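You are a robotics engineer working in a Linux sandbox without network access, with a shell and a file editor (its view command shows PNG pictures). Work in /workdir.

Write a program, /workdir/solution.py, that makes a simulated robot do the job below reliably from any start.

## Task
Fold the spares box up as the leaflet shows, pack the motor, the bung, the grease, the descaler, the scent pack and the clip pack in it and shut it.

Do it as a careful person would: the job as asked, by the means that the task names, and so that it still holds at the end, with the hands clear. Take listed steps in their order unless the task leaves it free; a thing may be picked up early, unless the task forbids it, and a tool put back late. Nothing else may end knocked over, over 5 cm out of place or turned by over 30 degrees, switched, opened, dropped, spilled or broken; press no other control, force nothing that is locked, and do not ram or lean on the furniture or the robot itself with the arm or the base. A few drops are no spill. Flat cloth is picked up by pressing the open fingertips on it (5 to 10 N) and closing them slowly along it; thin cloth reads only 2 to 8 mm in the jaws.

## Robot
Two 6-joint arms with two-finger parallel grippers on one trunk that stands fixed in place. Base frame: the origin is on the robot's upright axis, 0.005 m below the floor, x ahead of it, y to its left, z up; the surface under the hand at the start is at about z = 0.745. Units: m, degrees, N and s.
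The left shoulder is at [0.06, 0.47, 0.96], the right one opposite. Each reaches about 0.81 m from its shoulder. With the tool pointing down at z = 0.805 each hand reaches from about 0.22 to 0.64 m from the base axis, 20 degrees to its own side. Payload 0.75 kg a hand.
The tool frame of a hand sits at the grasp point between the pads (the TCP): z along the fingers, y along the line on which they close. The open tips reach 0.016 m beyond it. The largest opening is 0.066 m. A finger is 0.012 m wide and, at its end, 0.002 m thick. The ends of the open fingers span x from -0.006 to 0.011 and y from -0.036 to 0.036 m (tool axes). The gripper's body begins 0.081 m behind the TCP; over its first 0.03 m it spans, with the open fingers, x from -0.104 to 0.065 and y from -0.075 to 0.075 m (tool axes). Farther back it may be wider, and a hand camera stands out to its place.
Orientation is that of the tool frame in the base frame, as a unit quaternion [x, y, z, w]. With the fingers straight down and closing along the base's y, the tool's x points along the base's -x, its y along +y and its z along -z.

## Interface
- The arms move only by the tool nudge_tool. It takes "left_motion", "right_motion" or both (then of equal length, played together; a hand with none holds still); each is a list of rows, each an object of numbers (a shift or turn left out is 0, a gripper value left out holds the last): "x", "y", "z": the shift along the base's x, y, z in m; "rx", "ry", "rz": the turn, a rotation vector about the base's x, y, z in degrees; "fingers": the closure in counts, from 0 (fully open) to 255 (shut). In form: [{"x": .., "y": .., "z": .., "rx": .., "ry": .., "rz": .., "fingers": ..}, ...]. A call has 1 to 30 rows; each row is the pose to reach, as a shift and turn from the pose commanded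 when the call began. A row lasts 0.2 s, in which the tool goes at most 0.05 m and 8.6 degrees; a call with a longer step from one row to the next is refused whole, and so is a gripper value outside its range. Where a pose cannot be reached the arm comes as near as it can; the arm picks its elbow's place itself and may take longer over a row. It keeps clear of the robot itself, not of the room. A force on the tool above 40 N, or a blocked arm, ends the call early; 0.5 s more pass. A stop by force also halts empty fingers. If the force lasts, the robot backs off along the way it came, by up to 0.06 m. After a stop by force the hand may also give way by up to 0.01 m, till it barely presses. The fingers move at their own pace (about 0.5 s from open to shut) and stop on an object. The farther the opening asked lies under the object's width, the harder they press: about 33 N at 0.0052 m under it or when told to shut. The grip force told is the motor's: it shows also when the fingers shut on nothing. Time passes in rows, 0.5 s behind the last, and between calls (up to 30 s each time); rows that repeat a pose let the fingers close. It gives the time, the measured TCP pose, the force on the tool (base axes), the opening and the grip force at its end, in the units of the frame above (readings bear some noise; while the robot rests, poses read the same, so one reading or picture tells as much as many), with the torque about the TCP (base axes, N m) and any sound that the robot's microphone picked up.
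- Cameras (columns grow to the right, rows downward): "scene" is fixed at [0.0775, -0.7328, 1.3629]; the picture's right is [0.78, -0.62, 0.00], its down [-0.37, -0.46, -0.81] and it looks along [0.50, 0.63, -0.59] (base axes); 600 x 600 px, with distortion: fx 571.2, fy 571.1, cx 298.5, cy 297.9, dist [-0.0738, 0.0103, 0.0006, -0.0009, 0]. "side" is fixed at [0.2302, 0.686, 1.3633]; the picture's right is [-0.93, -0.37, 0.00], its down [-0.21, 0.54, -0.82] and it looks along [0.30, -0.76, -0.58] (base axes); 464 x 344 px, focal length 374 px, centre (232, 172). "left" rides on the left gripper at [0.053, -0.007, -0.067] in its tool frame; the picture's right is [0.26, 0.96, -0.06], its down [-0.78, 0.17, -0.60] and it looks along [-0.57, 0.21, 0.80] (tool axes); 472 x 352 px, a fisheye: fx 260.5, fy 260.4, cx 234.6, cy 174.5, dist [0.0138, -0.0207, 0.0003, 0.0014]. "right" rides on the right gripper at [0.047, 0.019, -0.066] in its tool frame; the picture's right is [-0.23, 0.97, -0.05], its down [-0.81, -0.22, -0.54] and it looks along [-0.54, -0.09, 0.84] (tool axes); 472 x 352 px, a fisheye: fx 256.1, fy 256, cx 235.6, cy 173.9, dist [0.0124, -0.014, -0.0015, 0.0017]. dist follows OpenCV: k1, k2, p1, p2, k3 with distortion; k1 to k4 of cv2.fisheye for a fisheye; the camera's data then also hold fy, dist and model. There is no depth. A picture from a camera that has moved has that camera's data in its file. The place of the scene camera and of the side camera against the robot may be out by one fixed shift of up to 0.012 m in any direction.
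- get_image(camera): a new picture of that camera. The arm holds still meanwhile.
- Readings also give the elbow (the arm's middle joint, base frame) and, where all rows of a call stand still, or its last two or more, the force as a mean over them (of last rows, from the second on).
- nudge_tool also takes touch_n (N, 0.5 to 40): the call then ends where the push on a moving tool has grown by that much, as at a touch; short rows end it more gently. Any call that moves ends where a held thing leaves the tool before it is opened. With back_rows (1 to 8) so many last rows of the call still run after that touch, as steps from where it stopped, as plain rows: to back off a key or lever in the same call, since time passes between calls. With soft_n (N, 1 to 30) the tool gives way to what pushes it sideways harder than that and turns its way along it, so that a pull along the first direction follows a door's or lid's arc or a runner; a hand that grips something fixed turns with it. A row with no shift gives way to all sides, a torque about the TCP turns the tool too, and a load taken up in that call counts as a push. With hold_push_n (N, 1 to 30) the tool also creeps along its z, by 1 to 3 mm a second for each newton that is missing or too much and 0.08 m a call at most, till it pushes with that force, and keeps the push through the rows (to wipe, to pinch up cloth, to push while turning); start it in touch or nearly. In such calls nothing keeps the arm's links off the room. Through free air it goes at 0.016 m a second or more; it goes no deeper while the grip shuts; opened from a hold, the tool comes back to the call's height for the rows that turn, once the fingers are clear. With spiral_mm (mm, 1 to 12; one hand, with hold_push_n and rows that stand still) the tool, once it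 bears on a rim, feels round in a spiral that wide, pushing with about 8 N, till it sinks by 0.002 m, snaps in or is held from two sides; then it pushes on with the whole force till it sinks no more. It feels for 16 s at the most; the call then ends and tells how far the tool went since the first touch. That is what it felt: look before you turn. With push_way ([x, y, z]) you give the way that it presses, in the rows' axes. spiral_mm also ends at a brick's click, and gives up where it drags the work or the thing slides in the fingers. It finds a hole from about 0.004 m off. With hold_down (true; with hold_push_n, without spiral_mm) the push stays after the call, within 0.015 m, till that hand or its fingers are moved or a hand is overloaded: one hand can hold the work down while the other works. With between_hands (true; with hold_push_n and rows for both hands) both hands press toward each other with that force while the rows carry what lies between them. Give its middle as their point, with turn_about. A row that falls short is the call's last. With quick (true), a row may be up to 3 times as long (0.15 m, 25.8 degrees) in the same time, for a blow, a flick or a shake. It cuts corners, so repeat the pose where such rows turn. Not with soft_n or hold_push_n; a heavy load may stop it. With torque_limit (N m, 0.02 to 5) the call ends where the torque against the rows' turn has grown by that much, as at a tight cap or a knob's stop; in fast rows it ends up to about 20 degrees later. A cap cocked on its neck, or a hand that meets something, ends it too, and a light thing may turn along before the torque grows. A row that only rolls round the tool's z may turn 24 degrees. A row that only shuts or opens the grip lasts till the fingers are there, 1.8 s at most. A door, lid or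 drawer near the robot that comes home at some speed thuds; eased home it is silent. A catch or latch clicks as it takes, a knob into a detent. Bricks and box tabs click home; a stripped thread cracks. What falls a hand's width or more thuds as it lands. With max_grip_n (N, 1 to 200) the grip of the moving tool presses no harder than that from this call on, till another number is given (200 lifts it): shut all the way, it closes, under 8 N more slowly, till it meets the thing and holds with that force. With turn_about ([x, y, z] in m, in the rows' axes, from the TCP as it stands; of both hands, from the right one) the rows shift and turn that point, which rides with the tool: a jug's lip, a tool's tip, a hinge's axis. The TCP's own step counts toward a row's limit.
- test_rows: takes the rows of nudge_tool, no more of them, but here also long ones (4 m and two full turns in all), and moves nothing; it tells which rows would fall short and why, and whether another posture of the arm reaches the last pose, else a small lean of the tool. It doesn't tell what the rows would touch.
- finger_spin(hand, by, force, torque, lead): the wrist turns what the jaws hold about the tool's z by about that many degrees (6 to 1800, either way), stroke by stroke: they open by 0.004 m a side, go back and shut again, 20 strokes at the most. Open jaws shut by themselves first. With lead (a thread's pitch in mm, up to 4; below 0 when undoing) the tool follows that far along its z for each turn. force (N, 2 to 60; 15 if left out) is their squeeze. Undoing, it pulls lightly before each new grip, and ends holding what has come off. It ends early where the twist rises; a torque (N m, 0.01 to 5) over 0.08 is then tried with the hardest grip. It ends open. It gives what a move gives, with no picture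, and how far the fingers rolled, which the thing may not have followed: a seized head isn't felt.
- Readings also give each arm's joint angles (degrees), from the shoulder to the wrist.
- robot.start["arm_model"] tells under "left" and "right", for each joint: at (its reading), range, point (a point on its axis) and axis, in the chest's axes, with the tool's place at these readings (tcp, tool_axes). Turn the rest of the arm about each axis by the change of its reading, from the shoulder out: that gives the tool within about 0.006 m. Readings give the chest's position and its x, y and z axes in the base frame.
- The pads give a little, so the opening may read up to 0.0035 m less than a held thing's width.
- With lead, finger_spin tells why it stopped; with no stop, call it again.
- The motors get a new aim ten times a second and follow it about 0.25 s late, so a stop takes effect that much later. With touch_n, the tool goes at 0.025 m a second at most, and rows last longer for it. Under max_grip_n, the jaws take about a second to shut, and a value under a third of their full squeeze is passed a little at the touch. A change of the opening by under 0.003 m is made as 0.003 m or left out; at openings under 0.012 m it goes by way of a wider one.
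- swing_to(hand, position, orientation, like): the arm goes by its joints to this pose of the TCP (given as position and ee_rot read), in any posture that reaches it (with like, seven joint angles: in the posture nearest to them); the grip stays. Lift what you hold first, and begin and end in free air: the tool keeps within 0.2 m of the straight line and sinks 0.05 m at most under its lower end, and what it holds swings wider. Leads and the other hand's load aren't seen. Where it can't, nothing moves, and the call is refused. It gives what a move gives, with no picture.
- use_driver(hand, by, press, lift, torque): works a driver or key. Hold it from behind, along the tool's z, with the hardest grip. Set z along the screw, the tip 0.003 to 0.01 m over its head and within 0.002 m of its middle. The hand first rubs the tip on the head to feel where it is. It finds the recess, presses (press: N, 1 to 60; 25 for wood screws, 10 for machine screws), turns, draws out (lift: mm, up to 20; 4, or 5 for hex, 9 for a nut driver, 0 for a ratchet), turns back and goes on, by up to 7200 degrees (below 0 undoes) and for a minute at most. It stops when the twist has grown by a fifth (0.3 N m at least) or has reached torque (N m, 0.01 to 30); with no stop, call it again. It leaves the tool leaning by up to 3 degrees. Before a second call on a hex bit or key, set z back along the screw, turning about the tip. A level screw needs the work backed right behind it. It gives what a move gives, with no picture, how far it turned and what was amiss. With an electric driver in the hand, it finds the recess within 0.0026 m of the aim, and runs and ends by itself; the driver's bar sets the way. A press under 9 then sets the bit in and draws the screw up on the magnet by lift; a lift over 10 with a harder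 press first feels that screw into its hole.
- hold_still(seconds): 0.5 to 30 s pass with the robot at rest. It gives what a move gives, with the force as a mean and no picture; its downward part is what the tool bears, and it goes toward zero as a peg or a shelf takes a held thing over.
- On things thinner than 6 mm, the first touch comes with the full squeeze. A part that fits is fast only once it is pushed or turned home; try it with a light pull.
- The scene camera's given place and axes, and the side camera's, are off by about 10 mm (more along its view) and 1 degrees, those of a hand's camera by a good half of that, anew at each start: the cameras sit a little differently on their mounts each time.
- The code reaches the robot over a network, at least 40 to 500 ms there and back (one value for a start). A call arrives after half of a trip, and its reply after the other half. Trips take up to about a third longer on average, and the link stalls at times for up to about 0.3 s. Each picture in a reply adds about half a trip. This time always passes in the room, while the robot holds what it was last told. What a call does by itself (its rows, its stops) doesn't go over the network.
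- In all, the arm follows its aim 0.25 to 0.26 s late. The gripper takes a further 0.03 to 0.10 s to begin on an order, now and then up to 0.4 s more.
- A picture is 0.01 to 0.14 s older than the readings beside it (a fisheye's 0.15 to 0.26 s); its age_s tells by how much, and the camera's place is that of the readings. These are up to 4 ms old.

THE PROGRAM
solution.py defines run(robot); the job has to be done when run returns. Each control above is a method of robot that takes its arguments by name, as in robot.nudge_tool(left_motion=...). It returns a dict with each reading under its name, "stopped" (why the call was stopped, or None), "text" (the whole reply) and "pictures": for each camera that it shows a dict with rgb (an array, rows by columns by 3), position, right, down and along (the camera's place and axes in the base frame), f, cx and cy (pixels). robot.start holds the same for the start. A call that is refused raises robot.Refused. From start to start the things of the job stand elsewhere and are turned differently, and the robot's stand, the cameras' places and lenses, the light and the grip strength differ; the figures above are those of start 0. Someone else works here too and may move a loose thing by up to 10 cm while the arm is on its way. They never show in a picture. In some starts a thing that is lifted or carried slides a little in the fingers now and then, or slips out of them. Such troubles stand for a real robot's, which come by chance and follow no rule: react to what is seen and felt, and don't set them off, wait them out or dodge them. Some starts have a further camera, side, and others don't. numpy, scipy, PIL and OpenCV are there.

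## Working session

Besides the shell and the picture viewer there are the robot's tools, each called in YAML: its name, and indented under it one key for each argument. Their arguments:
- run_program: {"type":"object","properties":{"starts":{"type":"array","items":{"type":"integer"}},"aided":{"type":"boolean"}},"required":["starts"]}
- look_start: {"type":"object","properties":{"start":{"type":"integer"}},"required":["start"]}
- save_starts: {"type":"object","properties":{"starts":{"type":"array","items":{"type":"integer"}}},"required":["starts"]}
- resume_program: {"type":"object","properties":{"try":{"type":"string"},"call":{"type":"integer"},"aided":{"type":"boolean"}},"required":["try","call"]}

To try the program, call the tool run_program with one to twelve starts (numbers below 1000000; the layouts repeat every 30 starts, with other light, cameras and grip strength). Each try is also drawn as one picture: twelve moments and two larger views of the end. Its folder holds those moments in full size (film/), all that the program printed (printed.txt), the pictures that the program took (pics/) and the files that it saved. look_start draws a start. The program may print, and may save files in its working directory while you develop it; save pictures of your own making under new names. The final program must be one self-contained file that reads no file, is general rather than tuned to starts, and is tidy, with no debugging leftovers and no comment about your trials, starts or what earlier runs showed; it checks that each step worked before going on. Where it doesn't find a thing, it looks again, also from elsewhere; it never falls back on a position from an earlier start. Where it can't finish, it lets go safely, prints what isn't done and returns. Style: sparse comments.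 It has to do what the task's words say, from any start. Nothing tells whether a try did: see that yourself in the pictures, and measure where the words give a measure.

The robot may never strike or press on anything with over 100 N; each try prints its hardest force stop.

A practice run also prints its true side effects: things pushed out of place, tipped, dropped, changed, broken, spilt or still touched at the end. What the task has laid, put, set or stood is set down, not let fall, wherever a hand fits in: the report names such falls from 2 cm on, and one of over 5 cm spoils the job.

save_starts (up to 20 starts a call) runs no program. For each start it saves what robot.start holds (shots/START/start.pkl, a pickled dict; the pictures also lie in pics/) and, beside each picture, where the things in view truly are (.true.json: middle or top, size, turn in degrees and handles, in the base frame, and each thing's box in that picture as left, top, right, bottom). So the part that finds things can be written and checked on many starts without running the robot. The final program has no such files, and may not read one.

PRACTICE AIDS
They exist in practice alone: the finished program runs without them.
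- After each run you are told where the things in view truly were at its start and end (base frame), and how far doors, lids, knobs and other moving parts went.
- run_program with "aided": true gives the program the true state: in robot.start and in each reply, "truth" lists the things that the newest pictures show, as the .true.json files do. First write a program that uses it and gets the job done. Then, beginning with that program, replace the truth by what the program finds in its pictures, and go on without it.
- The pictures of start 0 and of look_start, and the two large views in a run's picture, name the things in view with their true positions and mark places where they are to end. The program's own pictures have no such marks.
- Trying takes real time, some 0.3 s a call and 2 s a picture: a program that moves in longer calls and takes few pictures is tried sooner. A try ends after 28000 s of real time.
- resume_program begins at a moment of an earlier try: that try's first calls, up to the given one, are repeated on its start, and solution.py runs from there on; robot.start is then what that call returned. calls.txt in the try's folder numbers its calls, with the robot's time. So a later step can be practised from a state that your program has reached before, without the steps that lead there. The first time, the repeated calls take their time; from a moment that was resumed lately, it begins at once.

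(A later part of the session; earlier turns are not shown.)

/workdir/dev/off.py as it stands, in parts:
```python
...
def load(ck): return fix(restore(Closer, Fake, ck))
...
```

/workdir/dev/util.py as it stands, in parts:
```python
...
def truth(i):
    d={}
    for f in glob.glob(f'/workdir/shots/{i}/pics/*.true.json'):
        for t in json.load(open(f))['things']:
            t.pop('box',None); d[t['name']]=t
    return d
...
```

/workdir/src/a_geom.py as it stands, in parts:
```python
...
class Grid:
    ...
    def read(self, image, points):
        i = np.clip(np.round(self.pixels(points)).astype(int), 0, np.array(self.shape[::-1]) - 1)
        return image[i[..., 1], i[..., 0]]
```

```bash
cd /workdir && for f in e11 e12 e14 e15 e16 e17 e20 e22 e24; do echo "#### $f"; cat dev/$f.py; done
```

```text
#### e11
def experiment(robot):
    job, L, R = fix(restore(Folder, robot, '007_start21/ck_cal.pkl'))
    group = lambda s: [('side', s), ('front ear', s), ('back ear', s)]
    plans = [job.plan_wedge(R, ('front ear', s), 55) for s in (1, -1)]
    job.hold(describe(job, job.plan_hold(L, [(0, 0), (0, 20), (0, 45)], plans)), 24)
    for s in (1, -1):
        ear = ('front ear', s)
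        st = describe(job, job.plan_pry(R, ear, ear, [-s * 115], 33, job.standing(L)))
        job.pry(st, 4)
        show(job, 'pried')
        st = describe(job, job.plan_wedge(R, ear, 55, job.standing(L)))
        job.wedge(st)
        show(job, 'wedged')
#### e12
def experiment(robot):
    job, L, R = fix(restore(Folder, robot, '020_start21/ck_98.pkl'))
    group = lambda s: [('side', s), ('front ear', s), ('back ear', s)]
    pinch = lambda s, avoid=None: job.plan_pinch(R, ('side', s), group(s), [(42, s * 80)], [80, 88, 98, 110, 122], MAX_OPENING, avoid)
    plans = [pinch(s) for s in (1, -1)]
    job.hold(describe(job, job.plan_hold(L, [(0, 0), (0, 20), (0, 45), (0, 68)], plans)), 20)
    for s in (-1, 1):
        st = describe(job, job.plan_sweep(R, ('side', s), group(s), [(44, s * 30), (44, s * 60)], 92, job.standing(L)))
        job.sweep(st); job.ease_off(st)
        st = describe(job, pinch(s, job.standing(L)))
        H = job.scene.crease(('side', s)); way = lambda a: H[:3, :3] @ turned(2, np.radians(a))
        out = frame(None, -way(80)[:, 1] * 0.003)
        job.travel(R, out @ st.poses[0], MAX_OPENING, near=st.route[0])
        job.follow(R, out @ st.poses[1:2])
        job.follow(R, st.poses[1:2], opening=0, step=0.002, rest=3)
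        show(job, 'pinched %.1f' % (R.opening / MM), ('right',))
        F = moment(('side', s)) / 0.03
        job.follow(R, st.poses[3:], np.outer([0, 0, 0.4, 0.8], way(122)[:, 1] * F), turn=4)
        show(job, 'turned', ('right',))
        end = frame(None, (way(142) - way(122))[:, 0] * 0.028 + way(122)[:, 1] * 0.005) @ st.poses[-1]
        job.follow(R, [end], way(140)[:, 1] * F, opening=0.014, step=0.004)
        show(job, 'bent', ('right',))
        if s > 0: job.wait(30)
        job.follow(R, st.poses[-2:2:-1], opening=0.03)
        job.follow(R, [st.poses[3] @ frame(None, -0.04 * EZ)])
        show(job, 'free')
    for s, a in ((1, 130), (-1, 155)):
        n = ('front ear', s)
        st = describe(job, job.plan_sweep(R, n, [n], [(40, -s * 128), (32, -s * 128)], a, job.standing(L)))
        job.sweep(st)
        show(job, 'bent', ('right',))
        job.ease_off(st)
        show(job, 'free')
#### e14
def ear(job, arm, n, a):
    s = n[1] * (1 if 'back' in n[0] else -1)
    st = describe(job, job.plan_sweep(arm, n, [n], [(48, s * 108)], a, job.standing(job.other(arm))))
    job.sweep(st); job.ease_off(st)
    show(job, 'ear')


def experiment(robot):
    job, L, R = fix(restore(Folder, robot, '024_start21/ck_136.pkl'))
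    for s in (1, -1): ear(job, R, ('front ear', s), 140)
    job.travel(R, frame(aim(-EZ, -EX), [0.38, -0.2, 0.9]))
    plans = [job.plan_sweep(L, ('back ear', s), [('back ear', s)], [(48, s * 108)], 145) for s in (1, -1)]
    job.let_go(); job.travel(L, frame(aim(-EZ, -EX), [0.38, 0.25, 0.9]))
    job.hold(describe(job, job.plan_hold(R, [(0, -30), (0, -50), (0, -70)], plans)), 15)
    for s in (1, -1): ear(job, L, ('back ear', s), 145)
    job.let_go(); job.travel(R, frame(aim(-EZ, -EX), [0.38, -0.2, 0.9]))
    job.scene.angles['front'] = 46; rl = describe(job, plan_roll(job, R)); job.scene.angles['front'] = 0
    p = describe(job, job.plan_pinch(L, ('side', -1), [('side', -1)], [(40, 0), (40, 20)], [82], 0.04, rl.balls))
    job.begin(p); job.follow(L, p.poses[1:2]); job.fingers(L, 0)
    H = job.scene.crease(('side', 1))
    job.follow(L, [hinge(H[:3, 3], H[:3, 2], -7.5) @ p.poses[1]], step=0.005)
    truth_line(job, ('side', 'right'), 'lifted')
    job.scene.angles['front'] = 9
    st = describe(job, job.plan_sweep(R, 'front', ['front', 'rim', 'inner'], [(90, 50)], 91, job.standing(L)))
    job.begin(st); job.follow(R, st.poses[1:3])
    job.follow(L, p.poses[1:2], -4 * EZ, step=0.005)
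    job.follow(R, st.poses[3:], st.normals[3:] * 1.3, step=0.007)
    show(job, 'up')
    job.scene.angles['front'] = 91
    job.ease_off(st)
    show(job, 'free')
    roll(job, describe(job, plan_roll(job, R, 0, job.standing(L))))
#### e15
def experiment(robot):
    job, L, R = fix(restore(Folder, robot, '026_start21/ck_183.pkl'))
    H = job.scene.crease(('side', -1))
    job.follow(L, [hinge(H[:3, 3], H[:3, 2], 11) @ L.tool()], -4 * EZ, step=0.003)
    show(job, 'upright')
    roll(job, describe(job, plan_roll(job, R, 10, job.standing(L))), (3, 5, 6, 7, 8, 9, 10))
#### e16
def experiment(robot):
    job, L, R = fix(restore(Folder, robot, '038_start21/ck_223.pkl'))
    st = describe(job, plan_flank(job, R, (0, 20), job.standing(L)))
    tell = lambda t: show(job, t + str(where(job, R, st.tip)) + str(R.force), ('right',))
    job.follow(L, [L.tool()], -8 * EZ)
    job.begin(st, exact=True)
    job.follow(R, st.poses[1:], step=0.005)
    way = -EZ + 0.15 * job.scene.box[:3, 1]
    for f in (6, 10, 14, 18, 22, 25):
        job.lean(R, f * way, 0.3); F = R.force
        if f > 15: job.lean(R, 12 * way, 0.3)
        tell('push %d %s' % (f, F))
    job.follow(R, [R.tool(), st.poses[0]])
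    show(job, 'free')
    sounds(job)
#### e17
LID = ['back', 'lid', 'flap', ('wing', 1), ('wing', -1)]
def experiment(robot):
    job, L, R = fix(restore(Folder, robot, '039_start21/ck_248.pkl'))
    T = astride(job, 0, 90, 90, 34, 0)[0]
    job.travel(R, frame(None, EZ * 0.05) @ T, 0.035, exact=True)
    job.follow(R, [T]); job.fingers(R, 0); job.follow(R, [T], -4 * EZ)
    job.follow(L, [L.tool()]); job.fingers(L, 0.03)
    job.follow(L, [L.tool() @ frame(None, -0.05 * EZ)])
    for s, a in ((1, 155), (-1, 168)):
        n = ('back ear', s)
        st = describe(job, job.plan_sweep(L, n, [n], [(48, s * 108), (48, s * 118)], a, job.standing(R)))
        job.sweep(st); show(job, 'bent', ('left',)); job.ease_off(st)
        show(job, 'ear', ('left',))
    T, H, B = R.tool(), job.scene.crease('front'), job.scene.box
    job.scene.angles['back'] = 7
    st = describe(job, job.plan_sweep(L, 'back', LID, [(225, 0)], 100, job.standing(R)))
    job.follow(R, [hinge(H[:3, 3], H[:3, 2], -6) @ T], turn=2)
    job.begin(st); job.follow(L, st.poses[1:3])
    job.follow(R, [T], -4 * EZ, turn=2)
    show(job, 'under', ('left',))
    for k in range(3, len(st.poses)):
        job.follow(L, st.poses[k:k + 1], st.normals[k] * 0.6, step=0.015)
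        show(job, 'up %.0f' % st.angles[k], ('side', 'left'))
    job.follow(L, st.poses[-2:2:-1], step=0.02)
    show(job, 'rest', ('side', 'left'))
#### e20
def experiment(robot):
    job, L, R = fix(restore(Closer, robot, '042_start21/ck_304.pkl')); job.terse = 1
    for t in sorted(job.scene.things, key=lambda t: t.size[2]):
        if t.cell: continue
        s = job.plan_packing(t)
        if not s or s.score < -1.6:
            s = describe(job, job.plan_staging(t)); job.carry(s); job.park(s.arm); see(job, 'staged'); s = job.plan_packing(t)
        describe(job, s); job.carry(s); t.cell = s.cell; job.park(s.arm)
    see(job, 'packed')
    for s in (1, -1):
        n = ('wing', s)
        job.turn(describe(job, job.plan_turn(L, n, [(28, -s * y) for y in (250, 230, 205)], 125)))
        see(job, 'turned', ('left',))
        job.crimp(describe(job, job.plan_crimp(L, n, [-s * 225, -s * 205, -s * 245], 166)))
        see(job, 'crimped', ('left',))
    job.turn(describe(job, job.plan_turn(L, 'flap', [(28, 0), (28, 20), (28, -20)], 135)))
    see(job, 'turned', ('left', 'side'))
#### e22
def experiment(robot):
    job, L, R = fix(restore(Closer, robot, '044_start21/ck_445.pkl')); job.terse = 1
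    job.turn(describe(job, job.plan_turn(L, ('wing', -1), [(28, y) for y in (250, 230, 205)], 125)))
    see(job, 'turned', ('side',))
    job.turn(describe(job, job.plan_turn(L, 'flap', [(28, 0), (28, 20), (28, -20)], 135)))
    see(job, 'turned', ('side',))
    for s in (1, -1):
        job.crimp(describe(job, job.plan_crimp(L, ('wing', s), [-s * 225, -s * 205])))
        see(job, 'crimped', ('left',))
    st = describe(job, job.plan_raise(L))
    job.begin(st); job.follow(L, st.poses[1:2]); job.fingers(L, 0); job.follow(L, st.poses[2:], step=0.015, rest=15)
    job.probe('raised')
    job.follow(L, st.poses[-2:2:-1], step=0.015); job.fingers(L, 0.024); job.follow(L, [frame(None, EZ * 0.05) @ st.poses[3]])
    see(job, 'rest', ('left', 'side'))
    closing(job, L, R)
#### e24
def experiment(robot):
    job, L, R = fix(restore(Closer, robot, '046_start21/ck_492.pkl'))
    low, tuck = job.plan_lowering(L), job.plan_tuck(R)
    job, L, R = fix(restore(Closer, robot, '049_start21/ck_501.pkl')); job.terse = 1
    B = job.scene.box; ahead = B[:3, 1]; stop = R.tool()
    tuck.poses = placed(stop[:3, :3], np.array([3, 0, 16]) * MM, apply(tuck.poses, tuck.tip)); tuck.tip = np.array([3, 0, 16]) * MM
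    tl = lambda: str([apply(inv(B) @ R.tool(), tuck.tip) / MM, apply(inv(B) @ L.tool(), [3 * MM, -.033, 16 * MM]) / MM, R.push, L.push]).replace('array', '')
    job.follow(L, low.poses[10:12], -2 * EZ - 1 * ahead, step=0.005); job.reach(L, low.poses[11], -EZ, 6); see(job, '66' + tl(), ('right',), False)
    job.follow(R, [frame(None, -ahead * 0.035) @ stop, frame(None, -ahead * 0.02) @ tuck.poses[0]], rest=0)
    job.follow(R, tuck.poses[:4], np.outer([0, 0, 2, 2.5], ahead), step=0.005); job.reach(R, tuck.poses[3], ahead, 7); see(job, 'pushed' + tl(), ('right',), False)
    job.together({L: (low.poses[11:], -5 * EZ - 2.5 * ahead), R: (tuck.poses[3:], R.push)}, 5); see(job, 'down' + tl(), ('right',), False)
    job.reach(L, low.poses[-1], -EZ, 12); see(job, 'tucked' + tl(), ('right',), False)
    job.follow(R, [frame(None, -ahead * 0.03 + EZ * 0.01) @ tuck.poses[-1]]); see(job, 'off', ('right',), False)
    T = frame(tuck.poses[0, :3, :3], apply(B, [0, -0.055, 0.053]) - tuck.poses[0, :3, :3] @ TIP)
    job.follow(R, [frame(None, -ahead * 0.05 + EZ * 0.045) @ T, frame(None, EZ * 0.045) @ T], rest=0)
    job.follow(R, [T], -3 * EZ, step=0.005); job.reach(R, T, -EZ, 9); see(job, 'pressed' + tl(), ('right',), False)
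    job.follow(R, [frame(None, EZ * 0.06 - ahead * 0.05) @ T]); see(job, 'right off', ('right',), False)
    job.follow(L, [L.tool() @ frame(None, -0.07 * EZ)])
    see(job, 'free', ('right', 'left', 'side')); sounds(job)
    job.wait(10); see(job, 'later', ('right',))
```

```bash
cd /workdir && cat dev/util.py; ls shots | tr '\n' ' '; echo; cat dev/top3.py; cat dev/an18.py; ls runs | tail -30 | tr '\n' ' '; du -sh runs; df -h . | tail -1
```

```text
import sys,json,glob,pickle,os
sys.path.insert(0,'/workdir/src')
for _f in sorted(glob.glob('/workdir/src/[a-z]_*.py')):
    exec(compile(open(_f).read(),_f,'exec'))
np.set_printoptions(precision=3,suppress=True,linewidth=200)
def truth(i):
    d={}
    for f in glob.glob(f'/workdir/shots/{i}/pics/*.true.json'):
        for t in json.load(open(f))['things']:
            t.pop('box',None); d[t['name']]=t
    return d
def start(i): return pickle.load(open(f'/workdir/shots/{i}/start.pkl','rb'))
def true_box(d):
    b=d['spares box']
    return frame(rot(EZ,b['yaw']),b['centre'])
def loadpic(path):
    d=json.load(open(path[:-4]+'.json')); d['rgb']=cv2.imread(path)[...,::-1]
    return Picture(d)
def tile(ims,n):
    ims=list(ims)
    while len(ims)%n: ims.append(ims[0]*0)
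    return np.vstack([np.hstack(ims[i:i+n]) for i in range(0,len(ims),n)])
def save(name,rgb): cv2.imwrite('/workdir/tmp/'+name+'.png',np.ascontiguousarray(rgb[...,::-1]) if rgb.ndim==3 else rgb)
0 1 10 11 12 13 14 15 16 17 18 19 2 20 21 22 23 24 25 26 27 28 29 3 4 5 6 7 8 9 
exec(open('/workdir/dev/util.py').read())
ims=[]
for i in map(int,sys.argv[1:]):
    d=truth(i); s=start(i); B=true_box(d); c=0.005
    xs=np.arange(0.95,0.1,-c); ys=np.arange(0.65,-0.65,-c)
    Y,X=np.meshgrid(ys,xs); g=np.stack([X,Y,X*0+B[2,3]],-1); two=[]
    for cam in ('scene','side'):
        p=Picture(s['pictures'][cam]); two.append(sample(p.rgb,p.project(g)).copy())
    gr=[(t[...,1].astype(int)-t[...,0]>15) for t in two]
    im=np.where(((two[0].max(2)<45)|(gr[1]&~gr[0]&(X>0.55)&(two[0].min(2)>90)))[...,None],two[1],two[0]).copy()
    px=lambda P:np.round(np.stack([(0.65-P[...,1])/c,(0.95-P[...,0])/c],-1)).astype(np.int32)
    for x in (0.2,0.4,0.6,0.8): cv2.line(im,(0,int((0.95-x)/c)),(12,int((0.95-x)/c)),(255,255,0),1)
    for n,pn in PANELS.items(): cv2.polylines(im,[px(apply(frame(None,[0.4,0,0]),np.insert(pn[3],2,0,1)))],True,(255,255,0),1)
    for k in ('motor','bung','grease','descaler','scent pack','clip pack'): cv2.circle(im,tuple(px(np.array(d[k]['centre'])).tolist()),7,(255,0,255),1)
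    cv2.putText(im,str(i),(4,14),0,.5,(255,255,255),2); ims.append(im)
save('a',tile(ims,6))
exec(open('/workdir/dev/off.py').read())
import time
ims=[]; crops=[]
_ms=match_shape
def match_shape(name,own,patch,lean):
    r=_ms(name,own,patch,lean); r[0].dbg=own,patch; return r
def crop(x):
    own,patch=x.dbg; im=cv2.resize(np.dstack([own*255]*3).astype(np.uint8),(120,120)); k=120/own.shape[0]
    P=apply(x.pose,np.array([(1,1,0),(1,-1,0),(-1,-1,0),(-1,1,0)])*x.size/2)
    cv2.polylines(im,[((patch.pixels(P)+.5)*k).astype(np.int32)],True,(255,0,0)); cv2.putText(im,x.name[:3],(2,10),0,.4,(0,255,0)); crops.append(im); return x
for run in sys.argv[1:]:
    Ls=looks(run); sc=Ls[-1]['scene']; arms=Ls[-1]['arms']; tr=Ls[-1]['all']
    job=Closer(Fake); blocks=job.scene.blocks; job.arms=arms; job.scene=sc; sc.things=[]; sc.blocks=blocks; ps=[]
    for l in Ls[:28]:
        p=l['picture']; h=p.arm.hand; p.arm=arms[h]; p.pose=arms[h].tool(p.q)@arms[h].lens(); o=l['arms']['left' if h=='right' else 'right']; p.other=(o.q,o.opening); ps.append(p)
    t=time.time()
    for a in arms.values(): job.learn_colours(a,[p for p in ps if p.arm is a])
    t1=time.time(); job.map_table([job.develop(p) for p in ps]); t2=time.time()
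    th=job.spot(list(KINDS),ps,TABLE_GRID); t3=time.time()
    G=sc.box@inv(true_box(tr))
    err=lambda x:'%s %.2f %s %d %.0f;'%(x.name[:3],x.score,((x.pose[:3,3]-apply(G,tr[x.name]['centre']))[:2]/MM).round(),0 if x.rounded else (heading(x.pose)-tr[x.name]['yaw']+90)%180-90,(x.size[0]-tr[x.name]['size'][0])/MM)
    print(run,'%.1f %.1f %.1f'%(t1-t,t2-t1,t3-t2),max(abs(a.errors/ERROR_SPREAD).max() for a in arms.values()).round(1),*map(err,map(crop,th)))
    top=mosaic(ps,[p.rgb for p in ps],TABLE_GRID.points(sc.table))[0].astype(np.uint8)
    top[abs(sc.inland)<0.004]=(255,255,0); sc.things=th
    top[abs(sc.gaps(TABLE_GRID.points(sc.table+0.008),np.zeros(1),only=['leaflet']+th)-0.003)<0.0018]=(255,0,255)
    m=np.vstack([cv2.resize(np.where(a.clear[...,None],[p for p in ps if p.arm is a][-1].rgb,np.uint8([255,0,255])),(200,150)) for a in arms.values()])
    ims.append(np.hstack([top.transpose(1,0,2)[::-1,::-1][:300],m]))
    out=[]
    for x in th:
        c=x.pose[:3,3]+EZ*THING_LEVEL; ok=[p for p in ps if sample(grown(p.clear>0.5,-25).astype(np.float32),p.project(c)[None])[0]>.5]
        if not ok: continue
        p=min(ok,key=lambda p:np.linalg.norm(c-p.pose[:3,3])); way=c-p.pose[:3,3]
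        out+=[err(crop(y)) for y in job.spot([x.name],[p],Grid(c[:2]-.15,c[:2]+.15,1.5*MM),-way[:2]/way[2])]
    print('    single',*out,'%.1f'%(time.time()-t3))
save('b',tile(ims,2)); save('a',tile(crops,12))
029_start21 030_start21 031_start21 032_start21 033_start21 034_start21 035_start21 036_start21 037_start21 038_start21 039_start21 040_start21 041_start21 042_start21 043_start21 044_start21 045_start21 046_start21 047_start21 048_start21 049_start21 050_start21 051_start21 052_start21 053_start1 053_start16 053_start2 053_start25 053_start5 053_start7 473M	runs
/dev/vda        252G  2.0G   80G   3% /
```

View /workdir/start0/pics/000_scene.png

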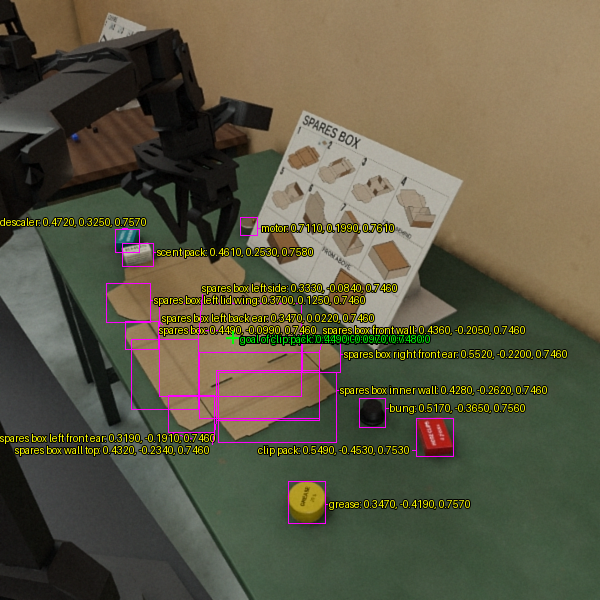

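```bash
cd /workdir && python3 dev/top3.py $(seq 0 29) && python3 - <<'P'
exec(open('/workdir/dev/util.py').read())
print(' '.join('%d:(%.0f,%.0f,%.0f)'%(i,*(np.array(truth(i)['spares box']['centre'][:2])*1000),truth(i)['spares box']['yaw']) for i in range(30)))
P
```

```text
0:(449,-99,-7) 1:(377,-100,35) 2:(472,-70,-2) 3:(446,-17,3) 4:(480,2,6) 5:(441,-19,23) 6:(436,-74,-16) 7:(439,125,-160) 8:(452,-18,-17) 9:(418,32,30) 10:(438,24,5) 11:(450,72,-29) 12:(384,40,50) 13:(449,57,-17) 14:(401,-17,-6) 15:(409,4,-25) 16:(354,79,-12) 17:(458,97,38) 18:(441,-17,20) 19:(371,-72,-9) 20:(400,-55,14) 21:(398,12,-2) 22:(471,-54,5) 23:(337,-86,7) 24:(437,-119,-10) 25:(455,69,52) 26:(471,-3,11) 27:(446,0,-19) 28:(456,-31,24) 29:(388,36,10)
```

View /workdir/tmp/a.png

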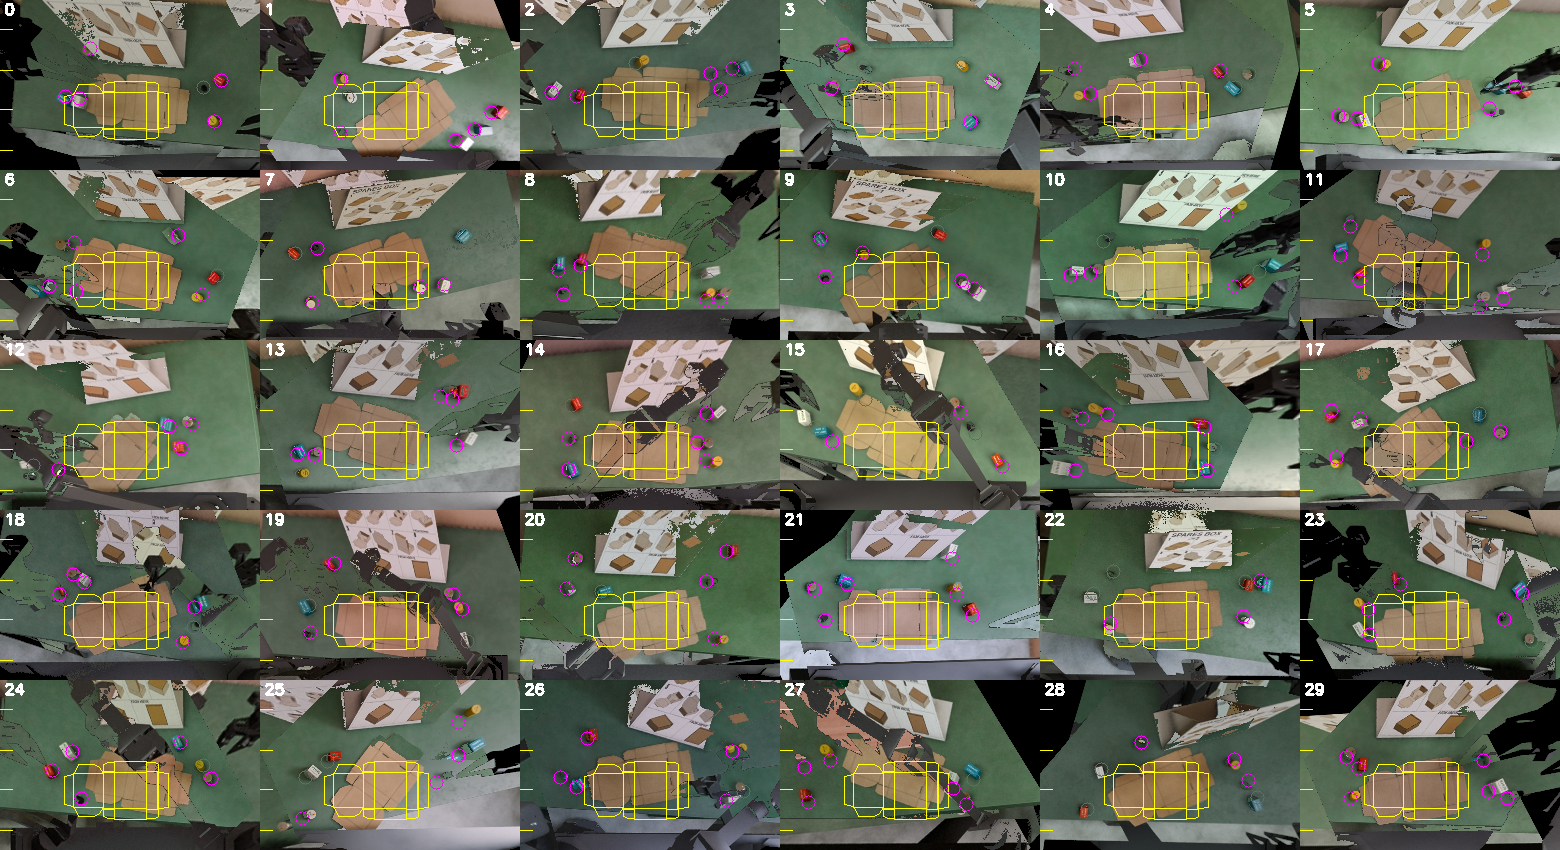

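```bash
cd /workdir && ls runs/038_start21 | tr '\n' ' '; echo; cat runs/038_start21/printed.txt | cut -c1-230; echo; cat runs/039_start21/printed.txt | cut -c1-230; grep -l astride dev/*.py; cat runs/026_start21/printed.txt | cut -c1-200 | head -24
```

```text
calls.txt ck_206.pkl ck_209.pkl ck_211.pkl ck_213.pkl ck_215.pkl ck_217.pkl ck_219.pkl ck_223.pkl film film.png log.pkl pics printed.txt solution.py 
(92, 56, 36, 14) 35[  6.1 -72.3  24.4] 32.8 2N[ -8.3 -11.3   2.7] #206 box (([-1.4,5.6,1.4]),1,0) Fwall=89 Iwall=59 LBear=77 Lside=89 RBear=76 Rside=89 Wtop=92
(92, 68, 36, 14) 29[  8.2 -73.6  24.9] 27.7 2N[6.9 9.7 0.2] #209 box (([0.6,5.6,1.4]),1,0) Fwall=89 Iwall=67 LBear=77 Lside=89 RBear=76 Rside=89 Wtop=91
(84, 82, 36, 9) 23[  7.3 -73.2  25.6] 21.2 4N[6.5 9.  2.1] #211 box (([-0.4,5.6,1.4]),1,0) Fwall=90 Iwall=71 LBear=77 Lside=89 RBear=76 Rside=89 Wtop=90
(75, 97, 36, 4) 17[  7.5 -75.6  26.3] 14.0 8N[5.  6.3 4.2] #213 box (([-0.4,6.6,1.4]),2,0) Fwall=90 Iwall=98 LBear=77 Lside=89 RBear=76 Rside=88 Wtop=72
(72, 108, 36, 0) 9[  6.6 -78.2  26. ] 8.6 19N[2.3 2.2 4.2] #215 box (([-0.4,5.6,1.4]),1,0) Fwall=90 Iwall=109 LBear=77 Lside=88 RBear=76 Rside=88 Wtop=71
(80, 100, 36, 5) 13[  6.3 -79.4  21.9] 9.4 13N[-5.8 -8.1  7.4] #217 box (([-0.4,5.6,1.4]),1,0) Fwall=90 Iwall=103 LBear=77 Lside=89 RBear=76 Rside=89 Wtop=77
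(90, 90, 36, 12) 17[  4.1 -80.4  18.1] 11.9 25N[ -7.3 -10.1   3.7] #219 box (([-0.4,5.6,1.4]),0,0) Fwall=90 Iwall=103 LBear=77 Lside=89 RBear=76 Rside=89 Wtop=77
free #223 box (([-0.4,5.6,1.4]),1,0) Fwall=90 Iwall=102 LBear=77 LFear=90 Lside=89 RBear=76 Rside=89 Wtop=77
[(3, 'stopped in row 3 (right hand): the held thing left the tool; the commanded pose is now the measured one')]
real time 51

   plan right hold az 69 tilt 60 roll -90 open 0 score 0.76 [ -0.  -74.   53.6] [ 43.  36. 114. -39. -37. -68.] [0. 0.]
push 6 [3.9 1.  4.8][ -0.3 -73.5  54.7][3.9 1.  4.8] #232 box (([-0.4,5.6,1.4]),1,0) Fwall=90 Iwall=99 LBear=77 LFear=90 Lside=89 Rside=89 Wtop=80
push 10 [2.9 1.3 9.1][ -0.8 -73.8  53.9][2.9 1.3 9.1] #234 box (([-0.4,5.6,1.4]),1,0) Fwall=90 Iwall=99 LBear=77 LFear=90 Lside=89 Rside=89 Wtop=80
push 14 [ 3.5  0.5 13.9][ -0.5 -73.8  54. ][ 3.5  0.5 13.9] #236 box (([-0.4,5.6,1.4]),1,0) Fwall=90 Iwall=98 LBear=77 LFear=90 Lside=89 Rside=89 Wtop=80
push 18 [ 4.3  3.  17.2][ -1.  -73.3  53.6][ 2.5 -0.2 13.8] #239 box (([-0.4,5.6,1.4]),1,0) Fwall=90 Iwall=97 LBear=77 LFear=90 Lside=89 Rside=89 Wtop=82
push 22 [ 3.8  2.1 20.6][ -1.6 -72.7  52.6][ 1.2  0.  13. ] #242 box (([-1.4,5.6,1.4]),1,0) Fwall=90 Iwall=93 LBear=77 LFear=90 Lside=89 Rside=89 Wtop=86
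push 25 [ 5.2  2.8 21.2][ -1.  -73.7  52.3][4.5 3.  9.9] #245 box (([-0.4,4.6,1.4]),1,0) Fwall=89 Iwall=89 LBear=77 LFear=90 Lside=89 Rside=89 Wtop=90
free #248 box (([-0.4,5.6,1.4]),1,0) Fwall=89 Iwall=89 LBear=77 LFear=90 Lside=89 Rside=89 Wtop=90
[(8, 'heard: click, click')]
real time 65
dev/e17.py
dev/roll.py
   plan right ('front ear', 1) az 96 tilt 30 roll 45 open 66 score -0.18 [ 58.5 -45.9  22.4] [ 42.  46.  75.  37.  44. -31.] [0.1 0.1]
sweep ('front ear', 1) 141 [ 0.6  0.4 -0.1]
ear #142 box (([-0.4,5.6,1.4]),1,0) Iwall=1 LBear=-1 RBear=-1 RFear=72 Rside=75
   plan right ('front ear', -1) az 85 tilt 20 roll -30 open 66 score -0.19 [-61.4 -46.1  26.4] [ 51.  39.  87.  19.  37. -75.] [0.2 0.1]
sweep ('front ear', -1) 141 [-0.5  0.5 -0.2]
ear #147 box (([-0.4,5.6,1.4]),1,0) Iwall=1 LFear=73 RBear=-1 RFear=72 Rside=75
   plan right hold az 107 tilt 40 roll 120 open 0 score -0.88 [ -3.9 -28.5   5.1] [40. 49. 83. 58. 44. 14.] [0. 0.]
   plan left ('back ear', 1) az -93 tilt 30 roll -15 open 66 score -0.18 [64.4 42.1 24.1] [-41.  45.  78. -32.  45.  66.] [0.2 0.1]
sweep ('back ear', 1) 146 [ 0.6 -0.4 -0.2]
ear #159 box (([-0.4,5.6,1.4]),1,0) LFear=73 Lside=69 RBear=76 RFear=72 Rside=73
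   plan left ('back ear', -1) az -81 tilt 20 roll 30 open 66 score -0.36 [-66.8  42.5  27.3] [-51.  38.  89. -14.  39.  78.] [0.3 0.1]
sweep ('back ear', -1) 149 [-0.6 -0.4 -0.2]
ear #164 box (([-0.4,5.6,1.4]),1,0) LBear=77 LFear=73 RBear=76 RFear=72 Rside=73
   plan right roll az -90 tilt 0 roll -90 open 60 score -0.17 [ -3.  -78.4  16. ] [49. 47. 72.  2. 60. 50.] [0. 0.]
   plan left ('side', -1) az -73 tilt 26 roll -162 open 40 score -0.39 [-95.5  10.9  27.4] [ -58.   33.  103.  -18.   22. -123.] [0. 0.]
lifted #173 box (([1.6,5.6,13.4]),1,6) Iwall=1 LBear=77 LFear=73 Lside=83 RBear=76
   plan right front az 80 tilt 60 roll -90 open 66 score -0.77 [-50.  -82.9  90. ] [ 42.  21. 123. -61. -38. -53.] [0.3 0. ]
up #180 box (([0.6,6.6,1.4]),1,0) Fwall=86 Iwall=6 LBear=77 LFear=89 Lside=82 RFear=88 Wtop=7
free #183 box (([-0.4,5.6,1.4]),1,0) Fwall=44 Iwall=1 LBear=77 LFear=78 Lside=82 RFear=72 Wtop=1
   plan right roll az -90 tilt 0 roll -90 open 60 score -0.25 [ -3.  -78.4  16. ] [49. 47. 71.  2. 60. 50.] [0. 0.]
(90, 0, 28, 60)[-1.3  1.9  0.4] 59.8 0N #187 box (([-0.4,4.6,1.4]),1,0) Fwall=89 Iwall=3 LBear=77 LFear=89 Lside=81 RFear=89 Wtop=4
(90, 60, 22, 60)[-1.8  0.4  0.7] 59.8 0N #189 box (([-0.4,5.6,1.4]),1,0) Fwall=93 Iwall=13 LBear=77 LFear=114 Lside=81 RFear=105 Wtop=37
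(90, 90, 18, 56)[-1.2  0.8  3.5] 56.2 0N #191 box (([-0.4,5.6,1.4]),1,0) Fwall=93 Iwall=14 LBear=77 LFear=112 Lside=81 RFear=112 Rside=81 Wtop=61
(90, 110, 8, 47)[-0.2  2.3 12.6] 48.2 0N #193 box (([-0.4,6.6,1.4]),1,0) Fwall=93 Iwall=36 LBear=77 LFear=112 Lside=82 RFear=112 Rside=82 Wtop=51
```

```bash
cd /workdir && for r in 027 028 029 030 031 032 033 034 035 036 037 038; do echo "$r $(grep -o "restore(Folder, robot, '[^']*'" runs/${r}_start21/solution.py | tail -1)"; done; sed -n '/^def experiment/,$p' runs/038_start21/solution.py
```

```text
027 restore(Folder, robot, '026_start21/ck_183.pkl'
028 restore(Folder, robot, '027_start21/ck_198.pkl'
029 restore(Folder, robot, '027_start21/ck_186.pkl'
030 restore(Folder, robot, '027_start21/ck_186.pkl'
031 restore(Folder, robot, '027_start21/ck_198.pkl'
032 restore(Folder, robot, '028_start21/ck_205.pkl'
033 restore(Folder, robot, '028_start21/ck_208.pkl'
034 restore(Folder, robot, '033_start21/ck_225.pkl'
035 restore(Folder, robot, '033_start21/ck_212.pkl'
036 restore(Folder, robot, '035_start21/ck_223.pkl'
037 restore(Folder, robot, '028_start21/ck_201.pkl'
038 restore(Folder, robot, '031_start21/ck_204.pkl'
def experiment(robot):
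    job, L, R = fix(restore(Folder, robot, '031_start21/ck_204.pkl'))
    tell = lambda t: show(job, t + str(where(job, R)) + ' %.1f %.0fN' % (R.opening / MM, job.reply.get('right_gripper_force', 0)) + str(R.force), ('right',))
    keys = [((92, 56, 36, 14), 1), ((92, 68, 36, 14), 2), ((84, 82, 36, 9), 3), ((75, 97, 36, 4), 4), ((72, 108, 36, 0), 5), ((80, 100, 36, 5), 4), ((90, 90, 36, 12), 4)]
    steps = [(k, *astride(job, 10, *k), s) for k, s in keys]
    for k, T, w, s in steps:
        job.follow(R, [T], -3 * EZ, opening=w - s * MM, turn=2, step=0.002, rest=3)
        tell(str(k) + ' %.0f' % (w / MM))
    job.follow(R, [steps[4][1]], opening=0.03, rest=3)
    job.follow(R, [frame(None, EZ * 0.06) @ steps[4][1]])
    show(job, 'free')
    sounds(job)
```

```bash
cd /workdir && sed -n '/^def experiment/,$p' runs/031_start21/solution.py; cut -c1-200 runs/031_start21/printed.txt; sed -n '/^def plan_roll/,/^    best = None/p' runs/027_start21/solution.py | tail -4;  cut -c1-200 runs/027_start21/printed.txt; cut -c1-200 runs/024_start21/printed.txt | head -14
```

```text
def experiment(robot):
    job, L, R = fix(restore(Folder, robot, '027_start21/ck_198.pkl'))
    H = job.scene.crease(('side', -1))
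    job.follow(L, [hinge(H[:3, 3], H[:3, 2], -4.5) @ L.tool()], -4 * EZ, step=0.003)
    show(job, 'upright', ('right',))
    keep = dict(job.scene.angles); job.scene.angles.update(front=43, rim=0, inner=0)
    st = plan_roll(job, R, 10)
    job.scene.angles = keep
    roll(job, st, (8, 9, 10, 11, 12), 8)
upright #200 box (([-1.4,5.6,1.4]),0,0) Fwall=90 Iwall=51 LBear=77 Lside=88 RBear=76 Rside=87 Wtop=72
(90, 75, 60, 36, 0, 38)[-0.7  1.6  1.8] 38.9 0N #202 box (([-0.4,5.6,1.4]),1,0) Fwall=90 Iwall=51 LBear=77 Lside=89 RBear=76 Rside=88 Wtop=81
(90, 85, 65, 36, 0, 29)[-0.6  0.8  3. ] 28.4 2N #204 box (([-0.4,6.6,1.4]),1,0) Fwall=89 Iwall=55 LBear=77 Lside=89 RBear=76 Rside=89 Wtop=91
(90, 85, 80, 37, 0, 20)[-0.   1.6  2.6] 20.9 4N #206 box (([-0.4,5.6,1.4]),1,0) Fwall=89 Iwall=68 LBear=77 Lside=89 RBear=76 Rside=90 Wtop=93
(90, 80, 95, 38, 0, 13)[-0.4  2.8  4.4] 18.4 18N #208 box (([-0.4,5.6,1.4]),1,0) Fwall=89 Iwall=79 LBear=77 Lside=89 RBear=76 Rside=89 Wtop=86
(90, 90, 90, 39, 0, 9)[-0.5  3.9  6.8] 18.0 18N #210 box (([-0.4,5.6,1.4]),1,0) Fwall=89 Iwall=80 LBear=77 Lside=89 RBear=76 Rside=89 Wtop=85
shut 17.3 #212 box (([-0.4,5.6,1.4]),1,0) Fwall=89 Iwall=83 LBear=77 Lside=89 RBear=76 Rside=89 Wtop=83
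free #216 box (([-2.4,2.6,1.4]),0,0) Fwall=51 Iwall=47 LBear=77 LFear=86 Lside=88 RFear=80 Rside=80 Wtop=53
[]
real time 38
    way = lambda a: turned(2, np.radians(a))
    keys = [(a0 - 12, 0, 40, 60), (a0, 0, 38, 60), (70, 0, 33, 60), (90, 0, 28, 60), (90, 30, 25, 60), (90, 60, 22, 60), (90, 90, 18, 56),
            (90, 110, 8, 47), (90, 130, 0, 39), (90, 150, 0, 29), (90, 165, 0, 20), (90, 180, 0, 10)]
    best = None
upright #186 box (([-0.4,4.6,1.4]),1,0) Fwall=43 Iwall=1 LBear=77 LFear=88 Lside=92 RFear=72 Wtop=1
   plan right roll az -90 tilt 0 roll -90 open 60 score -0.47 [  7.  -78.4  16. ] [48. 48. 69.  2. 61. 49.] [0. 0.]
(90, 0, 28, 60)[-1.9  0.8 -0.2] 59.8 0N #190 box (([-0.4,5.6,1.4]),1,0) Fwall=88 Iwall=3 LBear=77 LFear=90 Lside=92 RFear=89 Wtop=4
(90, 60, 22, 60)[-0.2 -0.1  0.4] 59.8 0N #192 box (([0.6,7.6,1.4]),2,0) Fwall=91 Iwall=13 LBear=77 LFear=90 Lside=92 RFear=102 Wtop=41
(90, 90, 18, 56)[-0.   0.3  3.7] 56.5 0N #194 box (([-0.4,5.6,1.4]),1,0) Fwall=90 Iwall=13 LBear=77 LFear=90 Lside=92 RFear=108 Rside=82 Wtop=65
(90, 110, 8, 47)[0.1 2.3 5.6] 46.8 0N #196 box (([-0.4,5.6,1.4]),1,0) Fwall=90 Iwall=31 LBear=77 LFear=90 Lside=92 RFear=107 Rside=88 Wtop=68
(90, 130, 0, 39)[-0.1  4.1  5.4] 38.5 0N #198 box (([-0.4,5.6,1.4]),1,0) Fwall=90 Iwall=51 LBear=77 LFear=90 Lside=92 RFear=93 Rside=87 Wtop=70
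Traceback (most recent call last):
  File "solution.py", line 1198, in run
    experiment(r)
    ~~~~~~~~~~^^^
  File "solution.py", line 1318, in experiment
    roll(job, describe(job, plan_roll(job, R, 10, job.standing(L))), (3, 5, 6, 7, 8, 9, 10))
    ~~~~^^^^^^^^^^^^^^^^^^^^^^^^^^^^^^^^^^^^^^^^^^^^^^^^^^^^^^^^^^^^^^^^^^^^^^^^^^^^^^^^^^^^
  File "solution.py", line 1305, in roll
    job.follow(st.arm, st.poses[k0:k + 1], st.forces[k0:k + 1], step=0.005, opening=st.openings[k0:k + 1]); k0 = k + 1
    ~~~~~~~~~~^^^^^^^^^^^^^^^^^^^^^^^^^^^^^^^^^^^^^^^^^^^^^^^^^^^^^^^^^^^^^^^^^^^^^^^^^^^^^^^^^^^^^^^^^^^^
  File "solution.py", line 470, in follow
    self.send({arm: aims + aims[-1:] * rest}, opening is not None and {arm: np.pad(openings, (0, rest), "edge")})
    ~~~~~~~~~^^^^^^^^^^^^^^^^^^^^^^^^^^^^^^^^^^^^^^^^^^^^^^^^^^^^^^^^^^^^^^^^^^^^^^^^^^^^^^^^^^^^^^^^^^^^^^^^^^^^
  File "solution.py", line 463, in send
    raise Trouble(self.reply["stopped"] or "a move fell short" + self.reply["text"][-400:])
devstate.Trouble: stopped in row 5 (right hand): the held thing left the tool; the commanded pose is now the measured one

real time 53
   plan left hold az -102 tilt 40 roll -150 open 0 score -1.24 [-1.7 42.   5.7] [-38.  47.  88. -54.  46. -37.] [0. 0.]
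   plan right ('side', -1) az 85 tilt 70 roll -45 open 66 score -2.18 [-102.3  -60.    44.4] [ 45.  35. 125. -43. -57. -30.] [0.4 0.9]
sweep ('side', -1) 90 [ 2.7 -0.1 -0.1]
   plan right ('side', -1) az 171 tilt 32 roll 82 open 66 score -0.03 [-77.4 -81.7  22.7] [ 46.  51.  69.  29.  78. -51.] [0. 0.]
pinched 2.5 #111 box (([3.6,3.6,1.4]),2,0) Lside=77 Rside=25
turned #113 box (([-0.4,5.6,1.4]),1,0) Lside=121
bent #115 box (([-0.4,5.6,1.4]),1,0) LBear=-1 Lside=135
free #119 box (([-0.4,5.6,1.4]),1,0) LBear=-1 LFear=6 Lside=73 Rside=25
   plan right ('side', 1) az 101 tilt 50 roll 15 open 66 score -2.29 [ 93.4 -60.   44.1] [ 31.  47.  81.  67.  51. -97.] [0.9 0. ]
sweep ('side', 1) 95 [-2.7  0.1 -0.1]
   plan right ('side', 1) az 62 tilt 53 roll 139 open 66 score -0.79 [ 73.8 -67.3  28.4] [ 38.  41. 103. 130.  22.  -7.] [0. 0.]
pinched 2.2 #127 box (([-0.4,5.6,1.4]),1,0) LBear=-1 Lside=73 RFear=8 Rside=78
turned #129 box (([-0.4,5.6,1.4]),1,0) Fwall=-2 LBear=-1 Lside=73 RFear=4 Rside=121 Wtop=1
bent #131 box (([-0.4,5.6,1.4]),1,0) Iwall=1 LBear=-1 Rside=134
```

```bash
cd /workdir && python3 - <<'P'
import pickle,glob,numpy as np
for f in sorted(glob.glob('runs/0*/log.pkl')):
    if 'start21' in f and '007' not in f: continue
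    try: log=pickle.load(open(f,'rb'))
    except Exception as e: continue
    last={}; out=[]
    try:
      for i,(n,kw,r) in enumerate(log):
        for t in r.get('truth') or []:
            if 'centre' in t and 'now' not in t:
                c=np.array(t['centre'])
                if t['name'] in last and np.linalg.norm(c-last[t['name']])>0.008: out.append((i,t['name'],((c-last[t['name']])*1000).round()))
                last[t['name']]=c
    except Exception as e: out.append(repr(e))
    print(f,len(log),out[:5])
log=pickle.load(open('runs/053_start5/log.pkl','rb'))
print({t['name'] for n,kw,r in log for t in r.get('truth') or []})
P
```

```text
runs/004_start0/log.pkl 183 []
runs/005_start0/log.pkl 106 []
runs/007_start21/log.pkl 99 []
runs/053_start1/log.pkl 67 []
runs/053_start16/log.pkl 65 []
runs/053_start2/log.pkl 17 []
runs/053_start25/log.pkl 67 []
runs/053_start5/log.pkl 66 []
runs/053_start7/log.pkl 66 []
{'spares box left lid wing', 'spares box left back ear', 'spares box left side', 'spares box lid', 'spares box lid flap', 'spares box right lid wing', 'spares box left front ear', 'bung', 'descaler', 'motor', 'clip pack', 'spares box back wall', 'spares box right side', 'spares box front wall', 'grease', 'spares box right back ear', 'spares box wall top', 'spares box inner wall', 'spares box right front ear', 'spares box inside', 'box leaflet', 'scent pack', 'spares box'}
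```

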